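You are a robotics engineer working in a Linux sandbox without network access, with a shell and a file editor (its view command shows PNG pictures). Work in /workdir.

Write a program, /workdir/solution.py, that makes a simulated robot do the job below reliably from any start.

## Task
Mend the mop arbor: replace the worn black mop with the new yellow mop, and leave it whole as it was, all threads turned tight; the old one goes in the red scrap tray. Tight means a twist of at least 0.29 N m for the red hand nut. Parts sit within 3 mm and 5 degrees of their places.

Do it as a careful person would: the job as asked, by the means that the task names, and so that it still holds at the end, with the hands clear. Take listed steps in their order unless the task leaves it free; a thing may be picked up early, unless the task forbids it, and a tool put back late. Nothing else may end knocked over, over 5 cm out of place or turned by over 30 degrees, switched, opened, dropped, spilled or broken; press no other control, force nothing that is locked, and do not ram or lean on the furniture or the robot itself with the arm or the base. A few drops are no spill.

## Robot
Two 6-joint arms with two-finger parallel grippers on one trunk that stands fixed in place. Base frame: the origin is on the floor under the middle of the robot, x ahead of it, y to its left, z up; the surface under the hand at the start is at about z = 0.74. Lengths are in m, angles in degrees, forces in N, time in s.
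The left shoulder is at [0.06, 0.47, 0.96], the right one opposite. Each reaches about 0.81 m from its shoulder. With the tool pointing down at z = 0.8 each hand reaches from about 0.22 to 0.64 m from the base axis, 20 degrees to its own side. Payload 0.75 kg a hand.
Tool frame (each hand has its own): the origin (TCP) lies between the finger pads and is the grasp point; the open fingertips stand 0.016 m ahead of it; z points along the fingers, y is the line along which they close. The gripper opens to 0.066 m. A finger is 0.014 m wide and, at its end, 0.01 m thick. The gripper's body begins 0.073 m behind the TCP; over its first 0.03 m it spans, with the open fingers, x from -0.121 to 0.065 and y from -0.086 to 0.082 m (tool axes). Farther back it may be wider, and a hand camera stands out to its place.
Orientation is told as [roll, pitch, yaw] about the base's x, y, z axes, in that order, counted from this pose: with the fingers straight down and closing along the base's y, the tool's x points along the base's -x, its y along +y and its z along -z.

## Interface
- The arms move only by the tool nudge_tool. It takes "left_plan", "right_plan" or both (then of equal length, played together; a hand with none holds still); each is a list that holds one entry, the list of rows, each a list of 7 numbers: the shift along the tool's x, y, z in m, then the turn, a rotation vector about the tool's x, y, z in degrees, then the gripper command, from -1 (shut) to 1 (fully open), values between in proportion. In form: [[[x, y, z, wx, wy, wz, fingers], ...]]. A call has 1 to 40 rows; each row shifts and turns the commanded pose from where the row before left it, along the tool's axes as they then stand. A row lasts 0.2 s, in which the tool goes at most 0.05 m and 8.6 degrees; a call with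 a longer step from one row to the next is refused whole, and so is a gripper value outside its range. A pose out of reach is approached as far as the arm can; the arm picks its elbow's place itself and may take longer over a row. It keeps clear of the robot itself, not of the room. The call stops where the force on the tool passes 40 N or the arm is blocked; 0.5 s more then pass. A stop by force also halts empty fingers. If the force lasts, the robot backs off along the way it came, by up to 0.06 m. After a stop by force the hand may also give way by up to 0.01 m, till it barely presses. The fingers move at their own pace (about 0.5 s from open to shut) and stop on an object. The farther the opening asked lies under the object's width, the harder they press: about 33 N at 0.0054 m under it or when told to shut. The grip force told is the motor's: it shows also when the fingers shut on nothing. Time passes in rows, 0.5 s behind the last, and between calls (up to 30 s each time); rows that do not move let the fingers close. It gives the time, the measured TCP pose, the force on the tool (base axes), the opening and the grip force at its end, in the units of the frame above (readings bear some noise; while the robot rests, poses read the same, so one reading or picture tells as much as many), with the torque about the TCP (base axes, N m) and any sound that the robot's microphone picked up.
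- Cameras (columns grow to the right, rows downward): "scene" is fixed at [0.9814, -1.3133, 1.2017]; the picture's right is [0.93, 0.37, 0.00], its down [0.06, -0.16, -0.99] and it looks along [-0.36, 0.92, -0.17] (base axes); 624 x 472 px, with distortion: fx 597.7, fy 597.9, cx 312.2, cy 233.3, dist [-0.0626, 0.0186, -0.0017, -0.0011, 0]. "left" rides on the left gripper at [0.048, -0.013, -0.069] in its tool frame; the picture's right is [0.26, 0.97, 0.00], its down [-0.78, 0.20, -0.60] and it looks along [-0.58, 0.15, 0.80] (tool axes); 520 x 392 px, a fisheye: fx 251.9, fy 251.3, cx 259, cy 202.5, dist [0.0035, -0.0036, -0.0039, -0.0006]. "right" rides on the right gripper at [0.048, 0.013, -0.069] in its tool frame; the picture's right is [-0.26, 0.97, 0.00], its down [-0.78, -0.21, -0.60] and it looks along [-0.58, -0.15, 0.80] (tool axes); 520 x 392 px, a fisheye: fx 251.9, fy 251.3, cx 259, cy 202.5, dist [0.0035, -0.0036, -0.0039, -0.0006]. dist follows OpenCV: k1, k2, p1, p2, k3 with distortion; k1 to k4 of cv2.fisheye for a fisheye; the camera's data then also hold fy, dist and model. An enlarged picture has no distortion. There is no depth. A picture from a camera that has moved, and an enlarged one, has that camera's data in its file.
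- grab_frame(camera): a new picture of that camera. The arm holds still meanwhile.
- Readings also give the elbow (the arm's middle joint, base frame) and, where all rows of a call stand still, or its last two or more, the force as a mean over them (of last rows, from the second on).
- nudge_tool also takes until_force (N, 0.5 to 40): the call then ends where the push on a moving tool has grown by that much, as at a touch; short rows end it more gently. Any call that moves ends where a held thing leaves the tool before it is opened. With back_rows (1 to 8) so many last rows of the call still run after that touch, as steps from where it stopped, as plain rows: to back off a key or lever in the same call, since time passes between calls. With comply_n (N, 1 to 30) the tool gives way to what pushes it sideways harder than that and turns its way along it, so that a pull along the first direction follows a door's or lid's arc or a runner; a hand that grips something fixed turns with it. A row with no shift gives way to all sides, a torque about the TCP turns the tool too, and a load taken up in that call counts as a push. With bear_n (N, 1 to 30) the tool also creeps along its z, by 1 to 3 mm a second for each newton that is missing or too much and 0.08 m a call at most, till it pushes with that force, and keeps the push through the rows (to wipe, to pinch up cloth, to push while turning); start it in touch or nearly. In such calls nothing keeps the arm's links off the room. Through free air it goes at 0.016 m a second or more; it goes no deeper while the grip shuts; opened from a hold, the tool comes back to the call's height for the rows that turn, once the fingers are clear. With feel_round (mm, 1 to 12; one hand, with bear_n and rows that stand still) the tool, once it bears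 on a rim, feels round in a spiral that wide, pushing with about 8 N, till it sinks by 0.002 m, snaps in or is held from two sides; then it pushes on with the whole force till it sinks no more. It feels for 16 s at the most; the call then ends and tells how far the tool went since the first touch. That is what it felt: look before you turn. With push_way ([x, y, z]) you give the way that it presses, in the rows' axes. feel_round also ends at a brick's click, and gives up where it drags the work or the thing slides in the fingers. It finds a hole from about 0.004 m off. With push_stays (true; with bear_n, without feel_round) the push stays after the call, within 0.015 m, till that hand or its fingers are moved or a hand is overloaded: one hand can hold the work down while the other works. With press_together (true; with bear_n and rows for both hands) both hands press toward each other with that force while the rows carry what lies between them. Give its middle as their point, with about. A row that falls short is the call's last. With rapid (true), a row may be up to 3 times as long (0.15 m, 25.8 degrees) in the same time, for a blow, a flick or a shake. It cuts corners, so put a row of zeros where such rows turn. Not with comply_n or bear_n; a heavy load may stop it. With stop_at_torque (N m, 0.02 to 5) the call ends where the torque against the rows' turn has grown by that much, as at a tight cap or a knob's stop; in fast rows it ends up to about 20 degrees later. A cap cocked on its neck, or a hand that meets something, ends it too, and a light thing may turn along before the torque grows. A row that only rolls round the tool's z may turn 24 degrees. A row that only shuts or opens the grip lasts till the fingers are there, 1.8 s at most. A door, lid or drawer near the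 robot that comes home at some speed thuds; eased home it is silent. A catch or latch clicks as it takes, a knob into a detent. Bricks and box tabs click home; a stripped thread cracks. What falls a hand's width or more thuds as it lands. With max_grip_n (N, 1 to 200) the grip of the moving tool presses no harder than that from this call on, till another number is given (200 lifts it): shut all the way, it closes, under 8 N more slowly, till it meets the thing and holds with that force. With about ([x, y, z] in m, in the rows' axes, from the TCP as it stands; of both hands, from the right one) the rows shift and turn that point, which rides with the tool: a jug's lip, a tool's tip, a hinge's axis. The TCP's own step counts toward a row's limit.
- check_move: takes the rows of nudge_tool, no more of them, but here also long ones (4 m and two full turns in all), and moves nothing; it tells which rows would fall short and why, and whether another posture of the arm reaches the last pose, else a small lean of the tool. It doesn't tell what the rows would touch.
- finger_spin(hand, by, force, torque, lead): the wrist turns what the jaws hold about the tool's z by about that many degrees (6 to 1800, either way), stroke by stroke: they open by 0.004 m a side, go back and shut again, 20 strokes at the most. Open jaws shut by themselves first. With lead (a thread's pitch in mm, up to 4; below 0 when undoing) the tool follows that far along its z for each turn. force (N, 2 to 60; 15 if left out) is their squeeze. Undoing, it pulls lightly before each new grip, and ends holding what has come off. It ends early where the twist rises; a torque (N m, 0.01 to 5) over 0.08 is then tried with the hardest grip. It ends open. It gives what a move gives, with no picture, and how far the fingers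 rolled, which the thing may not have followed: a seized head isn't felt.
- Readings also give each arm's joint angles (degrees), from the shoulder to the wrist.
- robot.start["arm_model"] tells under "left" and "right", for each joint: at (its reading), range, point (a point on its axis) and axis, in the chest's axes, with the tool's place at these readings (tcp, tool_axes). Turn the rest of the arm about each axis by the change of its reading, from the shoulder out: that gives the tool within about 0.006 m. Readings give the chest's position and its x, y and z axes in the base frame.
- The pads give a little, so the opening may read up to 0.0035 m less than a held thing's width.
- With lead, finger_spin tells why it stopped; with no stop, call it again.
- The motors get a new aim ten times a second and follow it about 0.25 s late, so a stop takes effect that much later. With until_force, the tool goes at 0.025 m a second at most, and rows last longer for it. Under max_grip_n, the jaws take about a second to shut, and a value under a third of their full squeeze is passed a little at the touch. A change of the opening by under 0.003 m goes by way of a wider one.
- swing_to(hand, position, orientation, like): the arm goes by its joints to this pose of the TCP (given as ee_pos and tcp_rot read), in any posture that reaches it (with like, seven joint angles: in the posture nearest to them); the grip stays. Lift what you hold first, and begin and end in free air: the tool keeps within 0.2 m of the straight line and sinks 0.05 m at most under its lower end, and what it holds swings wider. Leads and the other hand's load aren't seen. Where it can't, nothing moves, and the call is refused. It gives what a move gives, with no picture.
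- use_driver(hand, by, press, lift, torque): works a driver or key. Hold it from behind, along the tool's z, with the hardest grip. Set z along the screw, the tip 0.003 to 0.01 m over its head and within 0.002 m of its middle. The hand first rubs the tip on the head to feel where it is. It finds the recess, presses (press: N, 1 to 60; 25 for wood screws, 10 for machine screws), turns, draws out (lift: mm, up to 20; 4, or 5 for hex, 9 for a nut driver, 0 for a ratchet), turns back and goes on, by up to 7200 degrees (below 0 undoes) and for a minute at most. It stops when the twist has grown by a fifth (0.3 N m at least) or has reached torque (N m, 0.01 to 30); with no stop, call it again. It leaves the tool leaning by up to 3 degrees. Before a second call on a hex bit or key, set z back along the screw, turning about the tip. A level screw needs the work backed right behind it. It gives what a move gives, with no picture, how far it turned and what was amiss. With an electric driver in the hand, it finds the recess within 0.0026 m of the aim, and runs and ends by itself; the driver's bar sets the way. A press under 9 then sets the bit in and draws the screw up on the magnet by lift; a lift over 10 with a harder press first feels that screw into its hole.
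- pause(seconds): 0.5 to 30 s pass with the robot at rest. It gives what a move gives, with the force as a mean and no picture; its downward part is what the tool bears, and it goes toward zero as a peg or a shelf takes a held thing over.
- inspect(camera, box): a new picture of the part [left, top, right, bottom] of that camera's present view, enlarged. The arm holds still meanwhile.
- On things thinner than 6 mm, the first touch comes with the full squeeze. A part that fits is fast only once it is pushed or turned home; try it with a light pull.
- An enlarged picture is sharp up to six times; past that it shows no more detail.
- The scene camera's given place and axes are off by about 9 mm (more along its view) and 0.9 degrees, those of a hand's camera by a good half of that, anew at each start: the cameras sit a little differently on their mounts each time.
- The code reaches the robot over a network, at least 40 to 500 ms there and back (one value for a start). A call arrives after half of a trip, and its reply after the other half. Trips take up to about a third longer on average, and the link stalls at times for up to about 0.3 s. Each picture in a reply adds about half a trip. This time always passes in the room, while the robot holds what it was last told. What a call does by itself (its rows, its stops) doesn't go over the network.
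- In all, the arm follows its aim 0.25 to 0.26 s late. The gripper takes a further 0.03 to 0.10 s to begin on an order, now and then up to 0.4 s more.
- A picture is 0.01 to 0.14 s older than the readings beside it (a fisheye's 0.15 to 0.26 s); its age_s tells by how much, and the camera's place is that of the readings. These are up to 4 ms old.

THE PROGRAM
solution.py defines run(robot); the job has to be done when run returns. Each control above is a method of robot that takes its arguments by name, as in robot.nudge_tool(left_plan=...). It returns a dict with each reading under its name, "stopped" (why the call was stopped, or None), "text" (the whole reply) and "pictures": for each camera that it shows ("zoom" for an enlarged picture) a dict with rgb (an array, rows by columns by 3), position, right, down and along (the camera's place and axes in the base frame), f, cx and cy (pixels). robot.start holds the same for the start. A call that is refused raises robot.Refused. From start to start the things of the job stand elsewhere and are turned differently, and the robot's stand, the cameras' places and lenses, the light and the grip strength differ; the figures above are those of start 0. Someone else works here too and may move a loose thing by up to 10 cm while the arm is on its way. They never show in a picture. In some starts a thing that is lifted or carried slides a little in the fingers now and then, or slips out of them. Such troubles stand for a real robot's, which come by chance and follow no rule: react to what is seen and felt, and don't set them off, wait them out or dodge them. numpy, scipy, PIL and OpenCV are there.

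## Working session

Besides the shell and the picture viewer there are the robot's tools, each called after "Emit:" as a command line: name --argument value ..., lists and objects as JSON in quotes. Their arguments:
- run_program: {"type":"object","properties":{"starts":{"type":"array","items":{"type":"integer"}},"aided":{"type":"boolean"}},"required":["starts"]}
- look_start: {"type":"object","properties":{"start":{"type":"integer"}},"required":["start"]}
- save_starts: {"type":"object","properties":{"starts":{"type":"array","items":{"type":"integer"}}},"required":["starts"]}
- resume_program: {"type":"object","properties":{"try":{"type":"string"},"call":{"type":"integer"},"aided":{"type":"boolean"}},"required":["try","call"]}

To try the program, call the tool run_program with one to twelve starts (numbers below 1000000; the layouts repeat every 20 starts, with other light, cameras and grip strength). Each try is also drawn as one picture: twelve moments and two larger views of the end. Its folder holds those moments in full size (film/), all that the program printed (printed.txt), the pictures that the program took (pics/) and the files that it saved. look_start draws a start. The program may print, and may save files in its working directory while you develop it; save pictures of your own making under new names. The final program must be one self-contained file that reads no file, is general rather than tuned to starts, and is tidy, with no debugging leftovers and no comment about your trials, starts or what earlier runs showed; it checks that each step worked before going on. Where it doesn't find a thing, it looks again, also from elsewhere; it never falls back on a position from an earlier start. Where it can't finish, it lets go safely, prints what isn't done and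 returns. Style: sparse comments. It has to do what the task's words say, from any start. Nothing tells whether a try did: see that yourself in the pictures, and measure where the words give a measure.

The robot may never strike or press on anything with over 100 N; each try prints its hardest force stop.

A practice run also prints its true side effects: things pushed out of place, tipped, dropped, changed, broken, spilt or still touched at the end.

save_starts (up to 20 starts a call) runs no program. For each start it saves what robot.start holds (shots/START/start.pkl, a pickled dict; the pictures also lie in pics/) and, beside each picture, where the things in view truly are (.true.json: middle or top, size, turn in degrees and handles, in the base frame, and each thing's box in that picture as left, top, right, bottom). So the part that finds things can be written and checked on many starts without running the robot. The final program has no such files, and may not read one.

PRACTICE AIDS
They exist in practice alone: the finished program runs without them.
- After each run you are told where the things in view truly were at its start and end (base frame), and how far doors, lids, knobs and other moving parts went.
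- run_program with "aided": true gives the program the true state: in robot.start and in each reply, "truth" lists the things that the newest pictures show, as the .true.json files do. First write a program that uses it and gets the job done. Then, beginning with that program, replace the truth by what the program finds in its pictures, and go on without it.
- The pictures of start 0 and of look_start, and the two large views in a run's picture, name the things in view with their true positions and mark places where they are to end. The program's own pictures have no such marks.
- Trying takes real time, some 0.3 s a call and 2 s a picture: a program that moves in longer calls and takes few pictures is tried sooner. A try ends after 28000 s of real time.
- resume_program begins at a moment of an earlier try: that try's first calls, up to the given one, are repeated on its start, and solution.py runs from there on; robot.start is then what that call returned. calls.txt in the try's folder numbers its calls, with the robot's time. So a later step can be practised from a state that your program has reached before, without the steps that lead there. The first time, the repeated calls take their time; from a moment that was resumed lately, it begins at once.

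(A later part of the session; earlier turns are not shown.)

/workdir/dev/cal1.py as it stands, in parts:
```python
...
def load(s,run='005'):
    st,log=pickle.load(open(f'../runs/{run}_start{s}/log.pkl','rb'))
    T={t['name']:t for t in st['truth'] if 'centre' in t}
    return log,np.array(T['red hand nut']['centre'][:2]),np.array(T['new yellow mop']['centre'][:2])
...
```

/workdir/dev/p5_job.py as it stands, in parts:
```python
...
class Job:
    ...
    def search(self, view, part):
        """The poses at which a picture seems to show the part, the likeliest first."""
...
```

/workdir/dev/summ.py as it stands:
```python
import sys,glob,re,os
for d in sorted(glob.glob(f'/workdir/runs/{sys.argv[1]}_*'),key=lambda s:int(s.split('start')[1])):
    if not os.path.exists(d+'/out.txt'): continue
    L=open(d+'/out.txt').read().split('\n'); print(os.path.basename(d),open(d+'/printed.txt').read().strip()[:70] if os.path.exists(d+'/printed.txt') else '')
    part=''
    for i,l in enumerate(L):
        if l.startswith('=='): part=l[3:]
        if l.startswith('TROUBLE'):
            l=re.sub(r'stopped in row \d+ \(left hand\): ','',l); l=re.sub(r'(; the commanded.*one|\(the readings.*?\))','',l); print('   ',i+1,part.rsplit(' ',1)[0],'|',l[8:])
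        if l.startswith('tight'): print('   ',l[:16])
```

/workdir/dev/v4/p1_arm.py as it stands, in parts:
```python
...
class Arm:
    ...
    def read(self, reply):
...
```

Emit:
run_program --starts '[48,49,50,51,52,53,54,55,116,217,318,419]'

```text
start 48: the program ran to its end; ended at 960 s after 569 calls; force stops 0; side effects: none; picture: runs/039_start48/film.png
truly, at the start (base frame, m): brown arbor mop middle [0.347, 0.126, 0.781], turned -45.0 degrees; new yellow mop middle [0.304, 0.347, 0.751], turned 31.0 degrees; blue arbor mop middle [0.347, 0.126, 0.825], turned -45.0 degrees; white arbor mop middle [0.347, 0.126, 0.847], turned -45.0 degrees; steel clamp flange middle [0.347, 0.126, 0.864], turned -45.0 degrees; brass collar middle [0.347, 0.126, 0.876], turned -45.0 degrees; red hand nut middle [0.347, 0.126, 0.891], turned -45.0 degrees; worn black mop middle [0.347, 0.126, 0.803], turned -45.0 degrees; red scrap tray top [0.587, 0.084, 0.744], turned -45.0 degrees; red scrap tray middle [0.587, 0.084, 0.755], turned -45.0 degrees; leaflet middle [0.654, 0.458, 0.873], turned -43.0 degrees
truly, at the end (base frame, m): brown arbor mop middle [0.347, 0.126, 0.781], turned -45.0 degrees; new yellow mop middle [0.347, 0.126, 0.803], turned 8.0 degrees; blue arbor mop middle [0.346, 0.126, 0.825], turned -46.0 degrees; white arbor mop middle [0.347, 0.127, 0.847], turned -58.0 degrees; steel clamp flange middle [0.346, 0.126, 0.864], turned -44.0 degrees; brass collar middle [0.347, 0.127, 0.876], turned -55.0 degrees; red hand nut middle [0.347, 0.126, 0.891], turned -166.0 degrees; worn black mop middle [0.585, 0.086, 0.755], turned -30.0 degrees; red scrap tray top [0.587, 0.084, 0.744], turned -45.0 degrees; red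 scrap tray middle [0.587, 0.084, 0.755], turned -45.0 degrees; leaflet middle [0.654, 0.458, 0.873], turned -43.0 degrees
The yellow mop is on, the nut is tight and the black mop is in the scrap tray.

start 49: the program ran to its end; ended at 1131 s after 661 calls; force stops 0; side effects: none; picture: runs/039_start49/film.png
truly, at the start (base frame, m): brown arbor mop middle [0.347, 0.126, 0.781], turned -45.0 degrees; new yellow mop middle [0.342, 0.394, 0.751], turned 66.0 degrees; blue arbor mop middle [0.347, 0.126, 0.825], turned -45.0 degrees; white arbor mop middle [0.347, 0.126, 0.847], turned -45.0 degrees; steel clamp flange middle [0.347, 0.126, 0.864], turned -45.0 degrees; brass collar middle [0.347, 0.126, 0.876], turned -45.0 degrees; red hand nut middle [0.347, 0.126, 0.891], turned -45.0 degrees; worn black mop middle [0.347, 0.126, 0.803], turned -45.0 degrees; red scrap tray top [0.587, 0.084, 0.744], turned -45.0 degrees; red scrap tray middle [0.587, 0.084, 0.755], turned -45.0 degrees
truly, at the end (base frame, m): brown arbor mop middle [0.347, 0.126, 0.781], turned -45.0 degrees; new yellow mop middle [0.342, 0.394, 0.751], turned 66.0 degrees; blue arbor mop middle [0.347, 0.126, 0.825], turned -45.0 degrees; white arbor mop middle [0.347, 0.126, 0.847], turned -45.0 degrees; steel clamp flange middle [0.347, 0.126, 0.864], turned -45.0 degrees; brass collar middle [0.548, 0.286, 0.746], turned 49.0 degrees; red hand nut middle [0.467, 0.276, 0.749], turned -107.0 degrees; worn black mop middle [0.347, 0.126, 0.803], turned -45.0 degrees; red scrap tray top [0.587, 0.084, 0.744], turned -45.0 degrees; leaflet middle [0.667, 0.447, 0.873], turned -45.0 degrees; red scrap tray middle [0.587, 0.084, 0.755], turned -45.0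 degrees
Stopped: a part does not stay where it is put. Not done: take off the collar; take off the clamp flange; take off the white mop; take off the blue mop; put the black mop in the scrap tray; put on the yellow mop; put on the blue mop; put on the white mop; put on the clamp flange; put on the collar; put on the hand nut; tighten the nut; see that the black mop is still in the tray.

start 50: the program ran to its end; ended at 1236 s after 676 calls; force stops 0; side effects: none; picture: runs/039_start50/film.png
truly, at the start (base frame, m): brown arbor mop middle [0.347, 0.126, 0.781], turned -45.0 degrees; new yellow mop middle [0.298, 0.433, 0.751], turned -92.0 degrees; blue arbor mop middle [0.347, 0.126, 0.825], turned -45.0 degrees; white arbor mop middle [0.347, 0.126, 0.847], turned -45.0 degrees; steel clamp flange middle [0.347, 0.126, 0.864], turned -45.0 degrees; brass collar middle [0.347, 0.126, 0.876], turned -45.0 degrees; red hand nut middle [0.347, 0.126, 0.891], turned -45.0 degrees; worn black mop middle [0.347, 0.126, 0.803], turned -45.0 degrees; red scrap tray top [0.587, 0.084, 0.744], turned -45.0 degrees; red scrap tray middle [0.587, 0.084, 0.755], turned -45.0 degrees; leaflet middle [0.642, 0.474, 0.873], turned -47.0 degrees
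truly, at the end (base frame, m): brown arbor mop middle [0.347, 0.126, 0.781], turned -45.0 degrees; new yellow mop middle [0.346, 0.126, 0.803], turned -134.0 degrees; blue arbor mop middle [0.347, 0.125, 0.825], turned -136.0 degrees; white arbor mop middle [0.346, 0.127, 0.847], turned 144.0 degrees; steel clamp flange middle [0.346, 0.127, 0.864], turned -56.0 degrees; brass collar middle [0.347, 0.126, 0.876], turned 79.0 degrees; red hand nut middle [0.347, 0.126, 0.891], turned -104.0 degrees; worn black mop middle [0.59, 0.084, 0.755], turned -30.0 degrees; red scrap tray top [0.587, 0.084, 0.744], turned -45.0 degrees; red scrap tray middle [0.587, 0.084, 0.755], turned -45.0 degrees; leaflet middle [0.643, 0.475, 0.873], turned -46.0 degrees
The yellow mop is on, the nut is tight and the black mop is in the scrap tray.

start 51: the program ran to its end; ended at 890 s after 552 calls; force stops 0; side effects: none; picture: runs/039_start51/film.png
truly, at the start (base frame, m): brown arbor mop middle [0.347, 0.176, 0.781], turned -45.0 degrees; new yellow mop middle [0.281, 0.388, 0.751], turned 16.0 degrees; blue arbor mop middle [0.347, 0.176, 0.825], turned -45.0 degrees; white arbor mop middle [0.347, 0.176, 0.847], turned -45.0 degrees; steel clamp flange middle [0.347, 0.176, 0.864], turned -45.0 degrees; brass collar middle [0.347, 0.176, 0.876], turned -45.0 degrees; red hand nut middle [0.347, 0.176, 0.891], turned -45.0 degrees; worn black mop middle [0.347, 0.176, 0.803], turned -45.0 degrees; red scrap tray top [0.587, 0.134, 0.744], turned -45.0 degrees; leaflet middle [0.654, 0.504, 0.873], turned -46.0 degrees
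truly, at the end (base frame, m): brown arbor mop middle [0.346, 0.175, 0.781], turned -45.0 degrees; new yellow mop middle [0.347, 0.176, 0.803], turned -20.0 degrees; blue arbor mop middle [0.347, 0.177, 0.825], turned -45.0 degrees; white arbor mop middle [0.347, 0.176, 0.847], turned -135.0 degrees; steel clamp flange middle [0.346, 0.176, 0.864], turned -45.0 degrees; brass collar middle [0.347, 0.176, 0.876], turned -45.0 degrees; red hand nut middle [0.347, 0.176, 0.891], turned -177.0 degrees; worn black mop middle [0.585, 0.134, 0.755], turned -33.0 degrees; red scrap tray top [0.587, 0.134, 0.744], turned -45.0 degrees; red scrap tray middle [0.587, 0.134, 0.755], turned -45.0 degrees; leaflet middle [0.654, 0.504, 0.873], turned -46.0 degrees
The yellow mop is on, the nut is tight and the black mop is in the scrap tray.

start 52: the program ran to its end; ended at 910 s after 624 calls; force stops 0; side effects: none; picture: runs/039_start52/film.png
truly, at the start (base frame, m): brown arbor mop middle [0.347, 0.126, 0.781], turned -45.0 degrees; new yellow mop middle [0.31, 0.328, 0.751], turned 111.0 degrees; blue arbor mop middle [0.347, 0.126, 0.825], turned -45.0 degrees; white arbor mop middle [0.347, 0.126, 0.847], turned -45.0 degrees; steel clamp flange middle [0.347, 0.126, 0.864], turned -45.0 degrees; brass collar middle [0.347, 0.126, 0.876], turned -45.0 degrees; red hand nut middle [0.347, 0.126, 0.891], turned -45.0 degrees; worn black mop middle [0.347, 0.126, 0.803], turned -45.0 degrees; red scrap tray top [0.587, 0.084, 0.744], turned -45.0 degrees
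truly, at the end (base frame, m): brown arbor mop middle [0.347, 0.126, 0.781], turned -45.0 degrees; new yellow mop middle [0.346, 0.126, 0.803], turned 90.0 degrees; blue arbor mop middle [0.346, 0.127, 0.825], turned -32.0 degrees; white arbor mop middle [0.346, 0.126, 0.847], turned -65.0 degrees; steel clamp flange middle [0.346, 0.126, 0.864], turned -41.0 degrees; brass collar middle [0.347, 0.126, 0.876], turned -65.0 degrees; red hand nut middle [0.347, 0.126, 0.891], turned -179.0 degrees; worn black mop middle [0.583, 0.089, 0.755], turned -31.0 degrees; red scrap tray top [0.587, 0.084, 0.744], turned -45.0 degrees; red scrap tray middle [0.587, 0.084, 0.755], turned -45.0 degrees; leaflet middle [0.636, 0.448, 0.873], turned -42.0 degrees
The yellow mop is on, the nut is tight and the black mop is in the scrap tray.

start 53: the program ran to its end; ended at 855 s after 561 calls; force stops 0; side effects: none; picture: runs/039_start53/film.png
truly, at the start (base frame, m): brown arbor mop middle [0.347, 0.176, 0.781], turned -45.0 degrees; new yellow mop middle [0.286, 0.385, 0.751], turned 174.0 degrees; blue arbor mop middle [0.347, 0.176, 0.825], turned -45.0 degrees; white arbor mop middle [0.347, 0.176, 0.847], turned -45.0 degrees; steel clamp flange middle [0.347, 0.176, 0.864], turned -45.0 degrees; brass collar middle [0.347, 0.176, 0.876], turned -45.0 degrees; red hand nut middle [0.347, 0.176, 0.891], turned -45.0 degrees; worn black mop middle [0.347, 0.176, 0.803], turned -45.0 degrees; red scrap tray top [0.587, 0.134, 0.744], turned -45.0 degrees; leaflet middle [0.644, 0.501, 0.873], turned -44.0 degrees
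truly, at the end (base frame, m): brown arbor mop middle [0.346, 0.175, 0.781], turned -45.0 degrees; new yellow mop middle [0.346, 0.176, 0.803], turned 139.0 degrees; blue arbor mop middle [0.346, 0.176, 0.825], turned -44.0 degrees; white arbor mop middle [0.346, 0.176, 0.847], turned -135.0 degrees; steel clamp flange middle [0.346, 0.176, 0.864], turned -123.0 degrees; brass collar middle [0.346, 0.177, 0.876], turned -43.0 degrees; red hand nut middle [0.347, 0.176, 0.891], turned -167.0 degrees; worn black mop middle [0.586, 0.129, 0.755], turned -32.0 degrees; red scrap tray top [0.587, 0.134, 0.744], turned -45.0 degrees; red scrap tray middle [0.587, 0.134, 0.755], turned -45.0 degrees; leaflet middle [0.644, 0.501, 0.873], turned -44.0 degrees
The yellow mop is on, the nut is tight and the black mop is in the scrap tray.

start 54: the program ran to its end; ended at 939 s after 618 calls; force stops 0; side effects: none; picture: runs/039_start54/film.png
truly, at the start (base frame, m): brown arbor mop middle [0.347, 0.126, 0.781], turned -45.0 degrees; new yellow mop middle [0.276, 0.341, 0.751], turned -109.0 degrees; blue arbor mop middle [0.347, 0.126, 0.825], turned -45.0 degrees; white arbor mop middle [0.347, 0.126, 0.847], turned -45.0 degrees; steel clamp flange middle [0.347, 0.126, 0.864], turned -45.0 degrees; brass collar middle [0.347, 0.126, 0.876], turned -45.0 degrees; red hand nut middle [0.347, 0.126, 0.891], turned -45.0 degrees; worn black mop middle [0.347, 0.126, 0.803], turned -45.0 degrees; red scrap tray top [0.587, 0.084, 0.744], turned -45.0 degrees
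truly, at the end (base frame, m): brown arbor mop middle [0.347, 0.126, 0.781], turned -45.0 degrees; new yellow mop middle [0.347, 0.127, 0.803], turned -150.0 degrees; blue arbor mop middle [0.347, 0.127, 0.825], turned -46.0 degrees; white arbor mop middle [0.347, 0.126, 0.847], turned -51.0 degrees; steel clamp flange middle [0.347, 0.127, 0.864], turned -127.0 degrees; brass collar middle [0.346, 0.126, 0.876], turned -48.0 degrees; red hand nut middle [0.347, 0.126, 0.891], turned -167.0 degrees; worn black mop middle [0.587, 0.083, 0.755], turned -32.0 degrees; red scrap tray top [0.587, 0.084, 0.744], turned -45.0 degrees; red scrap tray middle [0.587, 0.084, 0.755], turned -45.0 degrees; leaflet middle [0.63, 0.488, 0.873], turned -45.0 degrees
The yellow mop is on, the nut is tight and the black mop is in the scrap tray.

start 55: the program ran to its end; ended at 944 s after 553 calls; force stops 0; side effects: none; picture: runs/039_start55/film.png
truly, at the start (base frame, m): brown arbor mop middle [0.347, 0.126, 0.781], turned -45.0 degrees; new yellow mop middle [0.328, 0.26, 0.751], turned 165.0 degrees; blue arbor mop middle [0.347, 0.126, 0.825], turned -45.0 degrees; white arbor mop middle [0.347, 0.126, 0.847], turned -45.0 degrees; steel clamp flange middle [0.347, 0.126, 0.864], turned -45.0 degrees; brass collar middle [0.347, 0.126, 0.876], turned -45.0 degrees; red hand nut middle [0.347, 0.126, 0.891], turned -45.0 degrees; worn black mop middle [0.347, 0.126, 0.803], turned -45.0 degrees; red scrap tray top [0.587, 0.084, 0.744], turned -45.0 degrees; leaflet middle [0.667, 0.447, 0.873], turned -45.0 degrees; red scrap tray middle [0.587, 0.084, 0.755], turned -45.0 degrees
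truly, at the end (base frame, m): brown arbor mop middle [0.347, 0.126, 0.781], turned -45.0 degrees; new yellow mop middle [0.347, 0.126, 0.803], turned 144.0 degrees; blue arbor mop middle [0.346, 0.126, 0.825], turned -65.0 degrees; white arbor mop middle [0.347, 0.126, 0.847], turned -55.0 degrees; steel clamp flange middle [0.347, 0.127, 0.864], turned -35.0 degrees; brass collar middle [0.346, 0.126, 0.876], turned -66.0 degrees; red hand nut middle [0.347, 0.126, 0.891], turned -168.0 degrees; worn black mop middle [0.584, 0.086, 0.755], turned -31.0 degrees; red scrap tray top [0.587, 0.084, 0.744], turned -45.0 degrees; red scrap tray middle [0.587, 0.084, 0.755], turned -45.0 degrees; leaflet middle [0.667, 0.447, 0.873], turned -45.0 degrees
The yellow mop is on, the nut is tight and the black mop is in the scrap tray.

start 116: the program ran to its end; ended at 888 s after 627 calls; force stops 0; side effects: none; picture: runs/039_start116/film.png
truly, at the start (base frame, m): brown arbor mop middle [0.347, 0.126, 0.781], turned -45.0 degrees; new yellow mop middle [0.353, 0.438, 0.751], turned -81.0 degrees; blue arbor mop middle [0.347, 0.126, 0.825], turned -45.0 degrees; white arbor mop middle [0.347, 0.126, 0.847], turned -45.0 degrees; steel clamp flange middle [0.347, 0.126, 0.864], turned -45.0 degrees; brass collar middle [0.347, 0.126, 0.876], turned -45.0 degrees; red hand nut middle [0.347, 0.126, 0.891], turned -45.0 degrees; worn black mop middle [0.347, 0.126, 0.803], turned -45.0 degrees; red scrap tray top [0.587, 0.084, 0.744], turned -45.0 degrees; leaflet middle [0.668, 0.446, 0.873], turned -44.0 degrees; red scrap tray middle [0.587, 0.084, 0.755], turned -45.0 degrees
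truly, at the end (base frame, m): brown arbor mop middle [0.347, 0.126, 0.781], turned -45.0 degrees; new yellow mop middle [0.346, 0.126, 0.803], turned -96.0 degrees; blue arbor mop middle [0.347, 0.126, 0.825], turned -28.0 degrees; white arbor mop middle [0.346, 0.127, 0.847], turned -56.0 degrees; steel clamp flange middle [0.347, 0.127, 0.864], turned -65.0 degrees; brass collar middle [0.346, 0.127, 0.876], turned -35.0 degrees; red hand nut middle [0.347, 0.126, 0.891], turned -164.0 degrees; worn black mop middle [0.583, 0.086, 0.755], turned -31.0 degrees; red scrap tray top [0.587, 0.083, 0.744], turned -45.0 degrees; red scrap tray middle [0.587, 0.083, 0.755], turned -45.0 degrees; leaflet middle [0.668, 0.446, 0.873], turned -44.0 degrees
The yellow mop is on, the nut is tight and the black mop is in the scrap tray.

start 217: the program ran to its end; ended at 902 s after 572 calls; force stops 0; side effects: none; picture: runs/039_start217/film.png
truly, at the start (base frame, m): brown arbor mop middle [0.347, 0.126, 0.781], turned -45.0 degrees; new yellow mop middle [0.305, 0.425, 0.751], turned 166.0 degrees; blue arbor mop middle [0.347, 0.126, 0.825], turned -45.0 degrees; white arbor mop middle [0.347, 0.126, 0.847], turned -45.0 degrees; steel clamp flange middle [0.347, 0.126, 0.864], turned -45.0 degrees; brass collar middle [0.347, 0.126, 0.876], turned -45.0 degrees; red hand nut middle [0.347, 0.126, 0.891], turned -45.0 degrees; worn black mop middle [0.347, 0.126, 0.803], turned -45.0 degrees; red scrap tray top [0.587, 0.084, 0.744], turned -45.0 degrees; red scrap tray middle [0.587, 0.084, 0.755], turned -45.0 degrees
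truly, at the end (base frame, m): brown arbor mop middle [0.347, 0.126, 0.781], turned -45.0 degrees; new yellow mop middle [0.347, 0.126, 0.803], turned 126.0 degrees; blue arbor mop middle [0.347, 0.127, 0.825], turned -74.0 degrees; white arbor mop middle [0.346, 0.126, 0.847], turned -24.0 degrees; steel clamp flange middle [0.346, 0.125, 0.864], turned -45.0 degrees; brass collar middle [0.346, 0.125, 0.876], turned -45.0 degrees; red hand nut middle [0.347, 0.126, 0.891], turned -168.0 degrees; worn black mop middle [0.588, 0.082, 0.755], turned -32.0 degrees; red scrap tray top [0.587, 0.084, 0.744], turned -45.0 degrees; red scrap tray middle [0.587, 0.084, 0.755], turned -45.0 degrees; leaflet middle [0.657, 0.455, 0.873], turned -47.0 degrees
The yellow mop is on, the nut is tight and the black mop is in the scrap tray.

start 318: the program ran to its end; ended at 991 s after 596 calls; force stops 0; side effects: none; picture: runs/039_start318/film.png
truly, at the start (base frame, m): brown arbor mop middle [0.347, 0.176, 0.781], turned -45.0 degrees; new yellow mop middle [0.328, 0.368, 0.751], turned 140.0 degrees; blue arbor mop middle [0.347, 0.176, 0.825], turned -45.0 degrees; white arbor mop middle [0.347, 0.176, 0.847], turned -45.0 degrees; steel clamp flange middle [0.347, 0.176, 0.864], turned -45.0 degrees; brass collar middle [0.347, 0.176, 0.876], turned -45.0 degrees; red hand nut middle [0.347, 0.176, 0.891], turned -45.0 degrees; worn black mop middle [0.347, 0.176, 0.803], turned -45.0 degrees; red scrap tray top [0.587, 0.134, 0.744], turned -45.0 degrees
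truly, at the end (base frame, m): brown arbor mop middle [0.347, 0.176, 0.781], turned -45.0 degrees; new yellow mop middle [0.347, 0.176, 0.803], turned 116.0 degrees; blue arbor mop middle [0.347, 0.175, 0.825], turned -45.0 degrees; white arbor mop middle [0.346, 0.176, 0.847], turned -46.0 degrees; steel clamp flange middle [0.346, 0.177, 0.864], turned -55.0 degrees; brass collar middle [0.346, 0.176, 0.876], turned -45.0 degrees; red hand nut middle [0.347, 0.176, 0.891], turned -169.0 degrees; worn black mop middle [0.586, 0.135, 0.755], turned -32.0 degrees; red scrap tray top [0.587, 0.133, 0.744], turned -45.0 degrees; red scrap tray middle [0.587, 0.133, 0.755], turned -45.0 degrees; leaflet middle [0.667, 0.497, 0.873], turned -45.0 degrees
The yellow mop is on, the nut is tight and the black mop is in the scrap tray.

start 419: the program ran to its end; ended at 913 s after 608 calls; force stops 0; side effects: none; picture: runs/039_start419/film.png
truly, at the start (base frame, m): brown arbor mop middle [0.347, 0.126, 0.781], turned -45.0 degrees; new yellow mop middle [0.276, 0.357, 0.751], turned 5.0 degrees; blue arbor mop middle [0.347, 0.126, 0.825], turned -45.0 degrees; white arbor mop middle [0.347, 0.126, 0.847], turned -45.0 degrees; steel clamp flange middle [0.347, 0.126, 0.864], turned -45.0 degrees; brass collar middle [0.347, 0.126, 0.876], turned -45.0 degrees; red hand nut middle [0.347, 0.126, 0.891], turned -45.0 degrees; worn black mop middle [0.347, 0.126, 0.803], turned -45.0 degrees; red scrap tray top [0.587, 0.084, 0.744], turned -45.0 degrees; red scrap tray middle [0.587, 0.084, 0.755], turned -45.0 degrees
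truly, at the end (base frame, m): brown arbor mop middle [0.346, 0.125, 0.781], turned -45.0 degrees; new yellow mop middle [0.347, 0.126, 0.803], turned -35.0 degrees; blue arbor mop middle [0.346, 0.127, 0.825], turned -40.0 degrees; white arbor mop middle [0.347, 0.127, 0.847], turned -45.0 degrees; steel clamp flange middle [0.347, 0.127, 0.864], turned -74.0 degrees; brass collar middle [0.346, 0.126, 0.876], turned -63.0 degrees; red hand nut middle [0.347, 0.126, 0.891], turned -165.0 degrees; worn black mop middle [0.589, 0.084, 0.755], turned -28.0 degrees; red scrap tray top [0.587, 0.084, 0.744], turned -45.0 degrees; red scrap tray middle [0.587, 0.084, 0.755], turned -45.0 degrees; leaflet middle [0.664, 0.454, 0.873], turned -46.0 degrees
The yellow mop is on, the nut is tight and the black mop is in the scrap tray.
```

```bash
cd /workdir/runs; d=$(ls | tail -1 | cut -c1-3); python3 ../dev/summ.py $d
```

```text
039_start48 The yellow mop is on, the nut is tight and the black mop is in the scr
    tight 0.67 0.13 
039_start49 Stopped: a part does not stay where it is put. Not done: take off the 
039_start50 The yellow mop is on, the nut is tight and the black mop is in the scr
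    19 hand nut 0 | the held thing left the tool 160.7 [0.3864 0.1874 0.9583]
    63 collar 0 | the held thing left the tool 291.2 [0.3462 0.1312 0.9584]
    97 collar 1 | the fingers did not get round the collar 374.7 [0.6592 0.2909 0.7749]
    tight 0.66 0.18 
039_start51 The yellow mop is on, the nut is tight and the black mop is in the scr
    tight 0.83 0.15 
039_start52 The yellow mop is on, the nut is tight and the black mop is in the scr
    tight 0.70 0.18 
039_start53 The yellow mop is on, the nut is tight and the black mop is in the scr
    tight 0.75 0.18 
039_start54 The yellow mop is on, the nut is tight and the black mop is in the scr
    34 collar 0 | the collar has slipped 183.3 [0.3644 0.1336 0.9295]
    220 clamp flange 0 | the held thing left the tool 648.9 [0.5621 0.3066 0.9215]
    233 clamp flange 1 | the held thing left the tool 677.1 [0.5582 0.3054 0.9655]
    tight 0.66 0.14 
039_start55 The yellow mop is on, the nut is tight and the black mop is in the scr
    tight 0.70 0.13 
039_start116 The yellow mop is on, the nut is tight and the black mop is in the scr
    tight 0.66 0.18 
039_start217 The yellow mop is on, the nut is tight and the black mop is in the scr
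    tight 0.68 0.18 
039_start318 The yellow mop is on, the nut is tight and the black mop is in the scr
    22 hand nut 0 | the held thing left the tool 142.1 [0.3458 0.1822 0.9313]
    tight 0.84 0.21 
039_start419 The yellow mop is on, the nut is tight and the black mop is in the scr
    132 yellow mop 0 | the held thing left the tool 443.8 [0.2831 0.3523 0.9631]
    238 collar 0 | the held thing left the tool 680.8 [0.4229 0.3619 0.9309]
    tight 0.63 0.15 
```

```bash
cd /workdir/runs; sed -n '1,62p' 039_start49/out.txt | cut -c1-140 | grep -v "^slide\|grip axes"; grep "see.*collar" 039_start49/out.txt | tail -12 | cut -c1-110; grep -h "^calib" 038*/out.txt 039*/out.txt | cut -c11-150
```

```text
calibrated 15 16 0.2519 [ 0.   1.3 -0.3 -4.2 -0.7 -1.8] [-1.6244 -0.273  -1.289 ] [ 0.5734 -0.028   0.2562] [0.356  0.1358 0.8763] [0.3433 0
tray (np.float32(0.7611855), array([0.59 , 0.102]), np.float64(0.7853981633974483))
== hand nut 0 49.6
spot hand nut [0.471  0.291  0.7343]
  see 12 hand nut [0.3563 0.1359 0.8761] tilt 0.4 share 0.70 tint 1.00 moved [ 0.4  0.  -0.1] 
  see 13 hand nut [0.3563 0.1364 0.8761] tilt 3.6 share 0.66 tint 0.97 moved [-0.1  0.5 -0.1] 
down [ 0.1 -1.3  1.3] t 74.9 pos [0.3579 0.1356 0.8961] z [-0.1  0.7] F [-2.9  3.3 -1. ] gap 0.0657 q6 0 
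gripped t 83.8 pos [0.3534 0.1367 0.8968] z [-0.3 -0.3] F [ 1.1 -1.9  0. ] gap 0.0498 q6 -150 
gripped t 96.3 pos [0.3534 0.1366 0.8993] z [-0.1  0.2] F [-2.   2.3 -0.1] gap 0.0509 q6 -150 
gripped t 111.2 pos [0.3534 0.1367 0.9   ] z [-0.3  0.1] F [-0.8  2.8 -0.6] gap 0.0511 q6 -150 
gripped t 123.8 pos [0.3537 0.1363 0.9014] z [0.2 0.2] F [ 4.1 -3.4  0.6] gap 0.0501 q6 -150 
pulled 0.3 t 128.8 pos [0.3557 0.1381 0.9032] z [0.1 0.4] F [ -1.4   4.5 -20.3] gap 0.0501 q6 150 
gripped t 137.8 pos [0.3542 0.1365 0.9029] z [0.1 0.1] F [ 2.1 -1.7 -0.1] gap 0.0509 q6 -150 
pulled 10.5 t 142.9 pos [0.3559 0.1373 0.9157] z [0.3 0.1] F [ 1.1  0.5 -7.1] gap 0.0508 q6 150 
  set down (0.0, 0, 0) 0.1811
  see 14 hand nut [0.4723 0.291  0.7838] tilt 1.5 share 0.87 tint 1.00 moved [ 0.1  1.2 -0.2] 
  held [ 1.9  1.2 23.1] 1.53
placed [ 1.  -1.1 -1.2] t 161.3 pos [0.4727 0.2883 0.7562] z [ 1.7 -0.7] F [ 0.7 -1.4  2.6] gap 0.0508 q6 0 
== hand nut 1 163.6
  see 15 hand nut [0.474  0.2893 0.7291] tilt 1.7 share 0.89 tint 1.00 moved [ 1.9 -0.6 -3.9] 
spot hand nut [0.525  0.273  0.7343]
  see 17 hand nut [0.474  0.2895 0.7294] tilt 2.0 share 0.90 tint 1.00 moved [0.  0.2 0.3] 
  see 18 hand nut [0.4736 0.2891 0.7313] tilt 0.9 share 0.98 tint 0.99 moved [-0.4 -0.4  1.9] 
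down [ 4.2 -3.   3.4] t 190.0 pos [0.4715 0.2912 0.7488] z [-1.   0.5] F [-5.4  2.9  0. ] gap 0.0657 q6 0 
  see 19 hand nut [0.4735 0.2893 0.731 ] tilt 0.8 share 0.93 tint 1.00 moved [-0.   0.2 -0.3] 
down [-2.4  1.5 -1. ] t 195.9 pos [0.4778 0.2869 0.7531] z [0.4 0.1] F [ 1.7 -0.8 -0.4] gap 0.0657 q6 0 
  see 20 hand nut [0.4734 0.289  0.7309] tilt 0.7 share 0.97 tint 1.00 moved [-0.2 -0.3 -0.1] 
down [-1.9  0.4 -1.2] t 201.7 pos [0.4772 0.2879 0.7532] z [ 0.2 -0.4] F [ 6.  -3.2 -2.5] gap 0.0657 q6 0 
gripped t 205.3 pos [0.477  0.2881 0.7533] z [ 0.1 -0.3] F [ 1.8 -1.1 -0.5] gap 0.0507 q6 0 
  see 21 hand nut [0.4732 0.2915 0.7562] tilt 1.7 share 0.85 tint 1.00 moved [-0.4  0.9  0.7] 
  held [ 4.5  0.7 21.7] 1.7983
  set down (0.0, 0, 0) 1.7983
  see 22 hand nut [0.5283 0.2735 0.7852] tilt 0.2 share 0.89 tint 1.00 moved [-0.2  0.  -0.2] 
  held [ 4.7  0.6 21.9] 1.9013
placed [-1.8 -0.4 -3.2] t 223.6 pos [0.5266 0.2704 0.7531] z [ 1.3 -0.7] F [-10.1   3.9   2.9] gap 0.0507 q6 0 
== hand nut 2 226.3
  see 23 hand nut [0.523  0.2733 0.7286] tilt 1.4 share 0.92 tint 1.00 moved [ 0.   0.7 -2.6] 
spot hand nut [0.471  0.291  0.7343]
  see 25 hand nut [0.5232 0.2737 0.7286] tilt 2.0 share 0.88 tint 1.00 moved [0.2 0.3 0. ] 
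  see 26 hand nut [0.5229 0.2732 0.7301] tilt 0.6 share 0.96 tint 1.00 moved [-0.2 -0.5  1.5] 
down [-2.9 -1.4  0.4] t 251.0 pos [0.5277 0.2738 0.7507] z [0.2 0.2] F [-6.7  2.9  0.2] gap 0.0658 q6 0 
gripped t 254.5 pos [0.5295 0.2731 0.7513] z [0.6 0.1] F [-7.3  2.4 -0.1] gap 0.0502 q6 0 
  see 27 hand nut [0.525  0.2762 0.7538] tilt 1.5 share 0.90 tint 0.99 moved [-0.3  0.7  0.8] 
  held [ 6.8  0.6 20.3] 1.6546
  set down (0.0, 0, 0) 1.6546
  see 28 hand nut [0.4684 0.2902 0.7832] tilt 0.3 share 0.86 tint 1.00 moved [ 0.2  0.1 -0.2] 
  held [ 6.7  0.8 20.6] 1.8611
placed [-0.2  0.8 -1.7] t 272.6 pos [0.476  0.2886 0.7533] z [ 1.8 -0.8] F [-7.8  3.8  1.7] gap 0.0502 q6 0 
== hand nut 3 275.1
  see 29 hand nut [0.4723 0.2913 0.7288] tilt 1.3 share 0.88 tint 1.00 moved [ 1.5 -0.5 -3.7] 
spot hand nut [0.525  0.273  0.7343]
  see 31 hand nut [0.4722 0.2912 0.7289] tilt 1.3 share 0.86 tint 1.00 moved [-0.  -0.2  0. ] 
  see 101 collar [0.3562 0.1358 0.9043] tilt 0.6 share 0.00 tint 0.00 moved [ 0.2 -0.1  0. ] 
  seec 102 collar [0.5461 0.3019 0.736 ] tilt 5.4 share 0.90 tint 0.96 moved [-4.8  0.9 -9.4] 
  see 103 collar [0.5487 0.2986 0.7268] tilt 7.5 share 0.95 tint 0.88 moved [ 2.7 -3.4 -9.1] 
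  see 105 collar [0.5495 0.2995 0.728 ] tilt 3.2 share 0.90 tint 0.63 moved [0.7 0.9 1.2] 
  see 106 collar [0.5497 0.3013 0.7302] tilt 2.2 share 0.94 tint 1.00 moved [0.2 1.8 2.2] 
  see 107 collar [0.5488 0.3013 0.752 ] tilt 2.3 share 0.94 tint 1.00 moved [-0.   0.5  0.3] 
  see 108 collar [0.4797 0.3824 0.7837] tilt 0.9 share 0.96 tint 1.00 moved [0.3 0.  0.1] 
  see 109 collar [0.4794 0.3796 0.7281] tilt 6.2 share 0.88 tint 0.98 moved [-2.  -2.3 -4.7] 
  see 111 collar [0.4793 0.3799 0.7283] tilt 6.1 share 0.88 tint 0.97 moved [-0.1  0.3  0.2] 
  see 112 collar [0.48   0.3816 0.7315] tilt 1.9 share 0.83 tint 1.00 moved [0.8 1.7 3.2] 
  see 113 collar [0.4806 0.3809 0.7554] tilt 0.8 share 0.86 tint 1.00 moved [ 0.5 -0.4  0.1] 
  see 114 collar [0.554  0.3014 0.7874] tilt 0.4 share 0.91 tint 1.00 moved [0.7 0.1 0.2] 
 15 17 0.2329 [ 0.   0.7 -0.2 -5.1 -1.7 -1. ] [-3.6 -4.1  9.3] [-0.6729 -0.072  -0.2136] [0.3629 0.1381 0.8799] [0.3592 0.45   0.7379]
 16 18 0.1962 [ 0.      0.3434 -0.5564 -1.9738 -1.9028  1.9785] [ 6.1 -3.8  0.1] [-0.0243 -0.2198  0.105 ] [0.3599 0.1304 0.8823] [0.3151 0.
 17 19 0.2132 [-0.      0.4681 -0.1575 -0.1012  0.2407  0.1934] [ 0.3 -3.1  6.3] [0.276  0.617  0.1726] [0.3463 0.1763 0.8796] [0.3277 0.368
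 15 16 0.2127 [-0.  -0.2  0.3  0.2 -0.2 -2.1] [ 1.9353 -0.5444 -0.012 ] [-0.0369  0.888   0.0089] [0.3461 0.1252 0.8811] [0.2764 0.3564 0.73
 14 16 0.2327 [ 0.   0.4  0.   0.8 -0.8  2.1] [ 3.2  0.2 -3.5] [0.1695 0.1472 0.3395] [0.3475 0.1237 0.8789] [0.3036 0.4429 0.7369]
 17 16 0.1902 [ 0.   0.5 -0.4  0.  -0.7  2.7] [ 2.   8.9 -3.9] [-0.1943 -0.0799 -0.1776] [0.3511 0.1257 0.88  ] [0.2917 0.2995 0.738 ]
 16 17 0.2058 [-0.  -0.  -0.2  0.3  1.1 -2.2] [-2.6 -3.9  0.3] [0.0061 0.2689 0.017 ] [0.3432 0.1248 0.8824] [0.3024 0.4154 0.7404]
 16 18 0.2471 [ 0.     -0.1667  0.0702 -0.1113  1.9157 -0.3649] [ 6.3  3.8 -5.4] [-0.1433  0.179  -0.003 ] [0.3399 0.1767 0.8831] [0.3097 0.
 16 18 0.2342 [ 0.      0.3334  0.0318  0.7398 -0.0209  1.3958] [-5.5 -1.8  8.2] [-0.3057  0.2297 -0.2108] [0.3447 0.1744 0.8798] [0.2853 0.
 16 17 0.3047 [-0.      0.7165  0.3056 -1.8958  0.3215  1.0646] [ 3.  -2.8 -0.8] [-0.0433  0.1981 -0.1365] [0.3458 0.1305 0.8761] [0.3091 0.
 16 17 0.2549 [-0.   0.   0.1  2.7  2.4  0.9] [  7.3  -4.2 -12.7] [ 0.3922 -0.4819  0.3072] [0.3325 0.12   0.881 ] [0.2773 0.3158 0.739 ]
 16 17 0.2742 [ 0.     -0.0034  0.1258  0.8116  1.2069  0.8424] [ 3.9  6.9 -5.9] [ 0.3166 -0.3092  0.0407] [0.3412 0.1252 0.8808] [0.2922 0.
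 15 17 0.2439 [-0.   0.7 -1.1 -5.  -0.9 -1.2] [ 0.8 -3.9 -2. ] [ 0.2931  0.2284 -0.2293] [0.3632 0.1375 0.8848] [0.3604 0.4495 0.7428]
 16 17 0.2207 [-0.   0.3 -0.4 -1.9 -2.1  2. ] [ 5.6  2.9 -1.5] [-0.4025 -0.2054 -0.1872] [0.3595 0.1301 0.8813] [0.3151 0.4291 0.7393]
 18 19 0.2008 [ 0.      0.2917 -0.0969 -0.2031  0.3458  0.5579] [ 8.  -1.5 -1. ] [ 0.0912 -0.6847  0.448 ] [0.3465 0.1768 0.8809] [0.3276 0.
 16 17 0.2078 [-0.     -0.2136  0.2284  0.0542 -0.0333 -1.4723] [3.1 0.2 4.3] [ 0.0904 -0.5146  0.1197] [0.3462 0.1257 0.8822] [0.2763 0.356
 15 17 0.1937 [ 0.   0.7 -0.  -4.8  0.2 -0.5] [ 0.8 -5.7 -0.7] [ 0.9431 -0.512   0.1919] [0.3539 0.1371 0.8794] [0.305  0.3562 0.7374]
 15 16 0.2519 [ 0.   1.3 -0.3 -4.2 -0.7 -1.8] [-1.6244 -0.273  -1.289 ] [ 0.5734 -0.028   0.2562] [0.356  0.1358 0.8763] [0.3433 0.4035 0.73
 15 17 0.1938 [ 0.  -0.4 -0.1 -2.   2.6  2.9] [-2.5  4.3  5.7] [ 0.1482 -0.3545 -0.0243] [0.343  0.1296 0.8846] [0.2913 0.4361 0.7426]
 16 17 0.2501 [-0.   0.9  0.1 -3.3 -2.1  0.6] [ 8.9 -4.5 -8.5] [-0.1525  0.2595  0.0928] [0.3573 0.1824 0.876 ] [0.2875 0.3945 0.734 ]
 16 17 0.2463 [-0.   0.6 -0.2 -2.2  0.3  0.6] [0.8 3.1 5.1] [ 0.0379 -0.0347 -0.0597] [0.3497 0.1308 0.8805] [0.3095 0.3323 0.7385]
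 16 17 0.2127 [-0.   0.3 -0.3  2.8 -0.4 -0.1] [  6.8  -2.4 -12.3] [0.0801 0.2067 0.2869] [0.3443 0.1695 0.8807] [0.287  0.38   0.7387]
 14 15 0.2166 [-0.   0.6 -0.4 -3.1 -2.7 -1.4] [ 2.8  1.7 -5.7] [ 0.0671 -0.0313  0.1886] [0.3627 0.1344 0.8799] [0.2887 0.3495 0.7379]
 17 18 0.2085 [-0.   0.8 -0.2 -1.9 -0.6  2.1] [ 0.5 -3.2 -0.5] [0.2047 0.526  0.0894] [0.3523 0.131  0.8789] [0.3321 0.2649 0.7369]
```

```bash
cd /workdir/dev; cat > margins.py <<'EOF'
import glob,re,sys,numpy as np,collections
S={'yellow mop':.052,'blue mop':.074,'white mop':.096,'clamp flange':.118,'collar':.130,'hand nut':.148}
R=collections.defaultdict(list)
num=lambda s:np.array([float(x) for x in s.split()])
for d in sum((sorted(glob.glob(f'/workdir/runs/{k}_*')) for k in sys.argv[1:]),[]):
    L=open(d+'/out.txt').read().split('\n'); c=[l for l in L if l.startswith('calib')][-1]
    nut,yel=[num(x) for x in re.findall(r'\[([^\]]*)\]',c)[-2:]]; table=yel[2]; last=None
    for i,l in enumerate(L):
        if l.startswith('placed'): last='park'
        if l.startswith('entered'): last='fit'
        if l.startswith('tight'): last=None
        if l.startswith('TROUBLE'): last=None
        if l.startswith('==') and last:
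            see=[]
            for m in L[i+1:i+6]:
                g=re.match(r'  see \d+ ([a-z ]+) \[([^\]]*)\] tilt (\S+) share (\S+) tint (\S+)',m)
                if g: see.append(g); break
            if see and float(g[4])>.42:
                p=num(g[2]); n=g[1]
                dz=p[2]-table-(S[n] if last=='fit' else .004*(n=='black mop'))
                R[last,n].append((dz*1000,float(g[3]),np.hypot(*(p[:2]-nut[:2]))*1000 if last=='fit' else 0,float(g[4]),float(g[5])))
            last=None
for k,v in sorted(R.items()):
    v=np.array(v); print(k,len(v),'dz',np.percentile(v[:,0],[0,10,50,90,100]).round(1),'tilt',np.percentile(v[:,1],[50,100]).round(1),'off',v[:,2].max().round(1),'share',v[:,3].min(),'tint',v[:,4].min())
EOF
python3 margins.py 038 039; grep -h "^down \[" ../runs/03[89]*/out.txt | python3 -c "
import sys,re,numpy as np
v=np.array([[float(x) for x in re.search(r'\[([^\]]*)\]',l)[1].split()] for l in sys.stdin]); print(len(v),np.percentile(v[:,2],[0,5,50,95,100]),np.percentile(np.hypot(v[:,0],v[:,1]),[50,90,100]))"; grep -c "^down \[" ../runs/03[89]*/out.txt | cut -d: -f2 | tr '\n' ' '
```

```text
('fit', 'blue mop') 23 dz [-0.5 -0.5 -0.2  0.1  0.4] tilt [0.5 1.7] off 1.7 share 0.74 tint 0.98
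('fit', 'clamp flange') 23 dz [-1.2 -0.6  0.   0.3  0.6] tilt [1.5 2.7] off 1.3 share 0.59 tint 0.64
('fit', 'collar') 23 dz [-1.2  0.3  0.7  1.5  1.6] tilt [0.5 1.3] off 2.2 share 0.63 tint 0.7
('fit', 'hand nut') 24 dz [-1.6 -1.   0.1  1.6  3.6] tilt [0.7 1.1] off 0.8 share 0.6 tint 0.99
('fit', 'white mop') 23 dz [-0.8 -0.5 -0.3  0.2  0.4] tilt [0.9 1.5] off 2.0 share 0.69 tint 0.93
('fit', 'yellow mop') 23 dz [-0.6 -0.6 -0.4  0.1  0.5] tilt [0.6 1.6] off 1.3 share 0.71 tint 0.95
('park', 'black mop') 23 dz [-2.2 -2.  -0.5  1.   2.4] tilt [0.4 1. ] off 0.0 share 0.86 tint 0.61
('park', 'blue mop') 23 dz [-4.5 -2.7 -0.1  1.2  1.9] tilt [0.3 0.8] off 0.0 share 0.87 tint 0.99
('park', 'clamp flange') 24 dz [-5.8 -3.7 -1.3 -0.2  0.2] tilt [0.5 1.8] off 0.0 share 0.67 tint 0.81
('park', 'collar') 34 dz [-7.8 -6.3 -2.5 -0.5 -0.2] tilt [1.4 8.3] off 0.0 share 0.81 tint 0.28
('park', 'hand nut') 28 dz [-6.1 -5.3 -3.3 -2.3 -2.2] tilt [1.2 2.5] off 0.0 share 0.65 tint 1.0
('park', 'white mop') 23 dz [-2.4 -0.8  0.5  1.2  1.5] tilt [0.3 0.7] off 0.0 share 0.79 tint 0.91
366 [-5.3 -1.1  0.8  3.1  5.1] [1.42299783 2.56318925 6.70820393]
15 15 13 18 17 15 19 14 15 15 15 13 17 14 14 16 14 19 18 13 15 13 16 13 
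```

```bash
cd /workdir/runs; grep -H "see .* collar" 03[89]*/out.txt | awk '{for(i=1;i<=NF;i++){if($i=="share")s=$(i+1); if($i=="tint")t=$(i+1)}; if(s>0.6 && t<0.6) print}' | cut -c1-120 | head -20; echo; for p in "hand nut" "clamp flange" "white mop" "black mop" "blue mop" "yellow mop"; do grep -h "see .* $p" 03[89]*/out.txt | awk -v p="$p" '{for(i=1;i<=NF;i++){if($i=="share")s=$(i+1); if($i=="tint")t=$(i+1)}; if(s>0.6 && t>0.05){n++; if(t<0.55)m++}} END{print p,n,m+0}'; done
```

```text
039_start419/out.txt:  see 76 collar [0.4262 0.2826 0.7323] tilt 10.9 share 1.00 tint 0.41 moved [ 2.2 -5.4 -7.9] 
039_start49/out.txt:  see 100 collar [0.5496 0.3001 0.7287] tilt 1.3 share 0.88 tint 0.28 moved [-0.4 -0.6 -2.1] 
039_start49/out.txt:  see 100 collar [0.5496 0.3001 0.7287] tilt 1.3 share 0.88 tint 0.28 moved [-0.4 -0.6 -2.1] 
039_start49/out.txt:  see 101 collar [0.4832 0.0909 0.7352] tilt 19.6 share 0.67 tint 0.00 moved [ 3.2 -1.1  1. ] 
039_start50/out.txt:  see 28 collar [0.3381 0.134  0.8835] tilt 4.2 share 0.67 tint 0.00 moved [-8.1  2.6 10.9] 
039_start50/out.txt:  see 29 collar [0.3617 0.1108 0.7311] tilt 9.5 share 0.66 tint 0.00 moved [  1.7  -3.2 -11.5] 
039_start50/out.txt:  see 29 collar [ 0.6063 -0.0263  0.7545] tilt 43.3 share 0.84 tint 0.00 moved [ 2.3  7.7 11.9] 

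hand nut 337 0
clamp flange 252 0
white mop 249 0
black mop 110 0
blue mop 232 0
yellow mop 147 0
```

```bash
cd /workdir/dev; cat > /tmp/v.py <<'EOF'
import pickle,sys,cv2,numpy as np
def views(d):
    f=open(f'/workdir/runs/{d}/views.pkl','rb'); V=[]
    while True:
        try: x=pickle.load(f)
        except EOFError: return V
        if 'rgb' in x: V.append(x)
ims=[]
for d,n in (('039_start49',100),('039_start49',105),('039_start419',76)):
    v=views(d)[n]; print(v['white']); ims.append(cv2.resize(v['rgb'][20:280,130:390,::-1],None,fx=1.6,fy=1.6))
cv2.imwrite('/tmp/m.png',np.hstack(ims))
EOF
python3 /tmp/v.py
```

```text
[158.4836  146.07712 131.98848]
[158.4836  146.07712 131.98848]
[135.76526 141.68071 138.34546]
```

View /tmp/m.png

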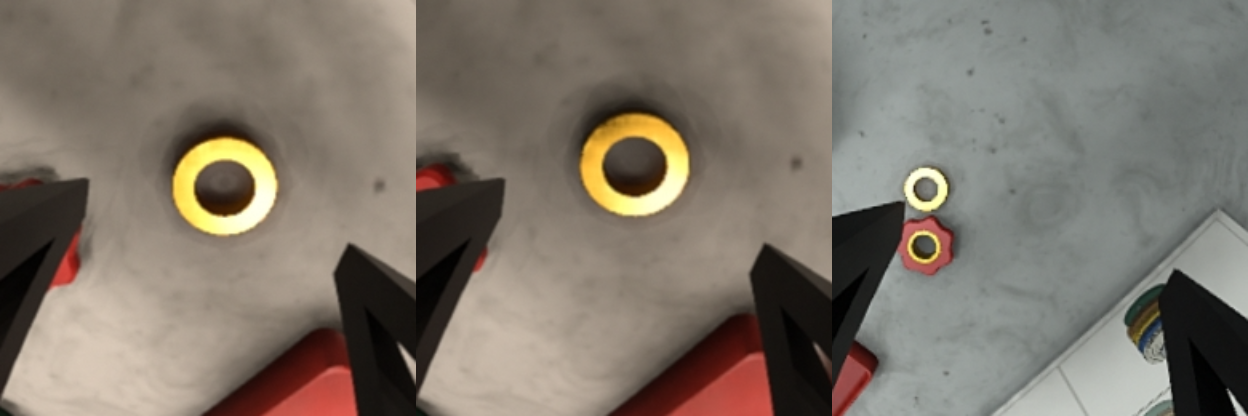

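```bash
cd /workdir/dev; cat >> /tmp/v.py <<'EOF'
for d,n in (('039_start49',100),('039_start419',76)):
    v=views(d)[n]; im=cv2.GaussianBlur(v['rgb'].astype(np.float32),(0,0),0.7); g=im[im.max(2)>250]
    print(len(g),np.percentile(g,[5,25,50,75,95],axis=0).round().T)
# glare on the white mop
import glob,os
for d in sorted(glob.glob('/workdir/runs/03[89]_*'))[::2]:
    V=views(os.path.basename(d)); out=[]
    for v in V[:11:2]:
        im=cv2.GaussianBlur(v['rgb'].astype(np.float32),(0,0),0.7); g=im[im.max(2)>250]; out.append((len(g),int((g[:,2]<225).sum())))
    print(os.path.basename(d),out)
EOF
python3 /tmp/v.py
```

```text
[158.4836  146.07712 131.98848]
[158.4836  146.07712 131.98848]
[135.76526 141.68071 138.34546]
1669 [[252. 254. 255. 255. 255.]
 [224. 241. 252. 255. 255.]
 [ 87. 106. 137. 217. 236.]]
162 [[250. 253. 254. 254. 255.]
 [250. 253. 254. 255. 255.]
 [175. 185. 208. 223. 226.]]
038_start36 [(196, 142), (339, 1), (1446, 292), (898, 1), (2265, 397), (604, 82)]
038_start38 [(182, 1), (2992, 2170), (1816, 75), (398, 1), (1937, 163), (1149, 93)]
038_start40 [(4329, 90), (1343, 136), (4479, 524), (1378, 0), (2098, 142), (1241, 68)]
038_start42 [(0, 0), (284, 4), (1671, 213), (194, 2), (0, 0), (0, 0)]
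038_start44 [(888, 26), (80, 0), (2524, 114), (690, 0), (161, 0), (1498, 99)]
038_start46 [(0, 0), (0, 0), (1235, 50), (0, 0), (2, 0), (732, 27)]
039_start116 [(1003, 0), (350, 0), (1356, 79), (564, 0), (2221, 68), (392, 0)]
039_start318 [(2579, 122), (876, 59), (12980, 737), (8495, 879), (11259, 1092), (3523, 946)]
039_start48 [(926, 2), (216, 0), (2940, 124), (173, 0), (1314, 77), (765, 0)]
039_start50 [(0, 0), (0, 0), (1101, 46), (71, 0), (939, 10), (0, 0)]
039_start52 [(0, 0), (0, 0), (0, 0), (0, 0), (0, 0), (0, 0)]
039_start54 [(1017, 21), (117, 0), (2688, 191), (2402, 860), (2761, 276), (2089, 780)]
```

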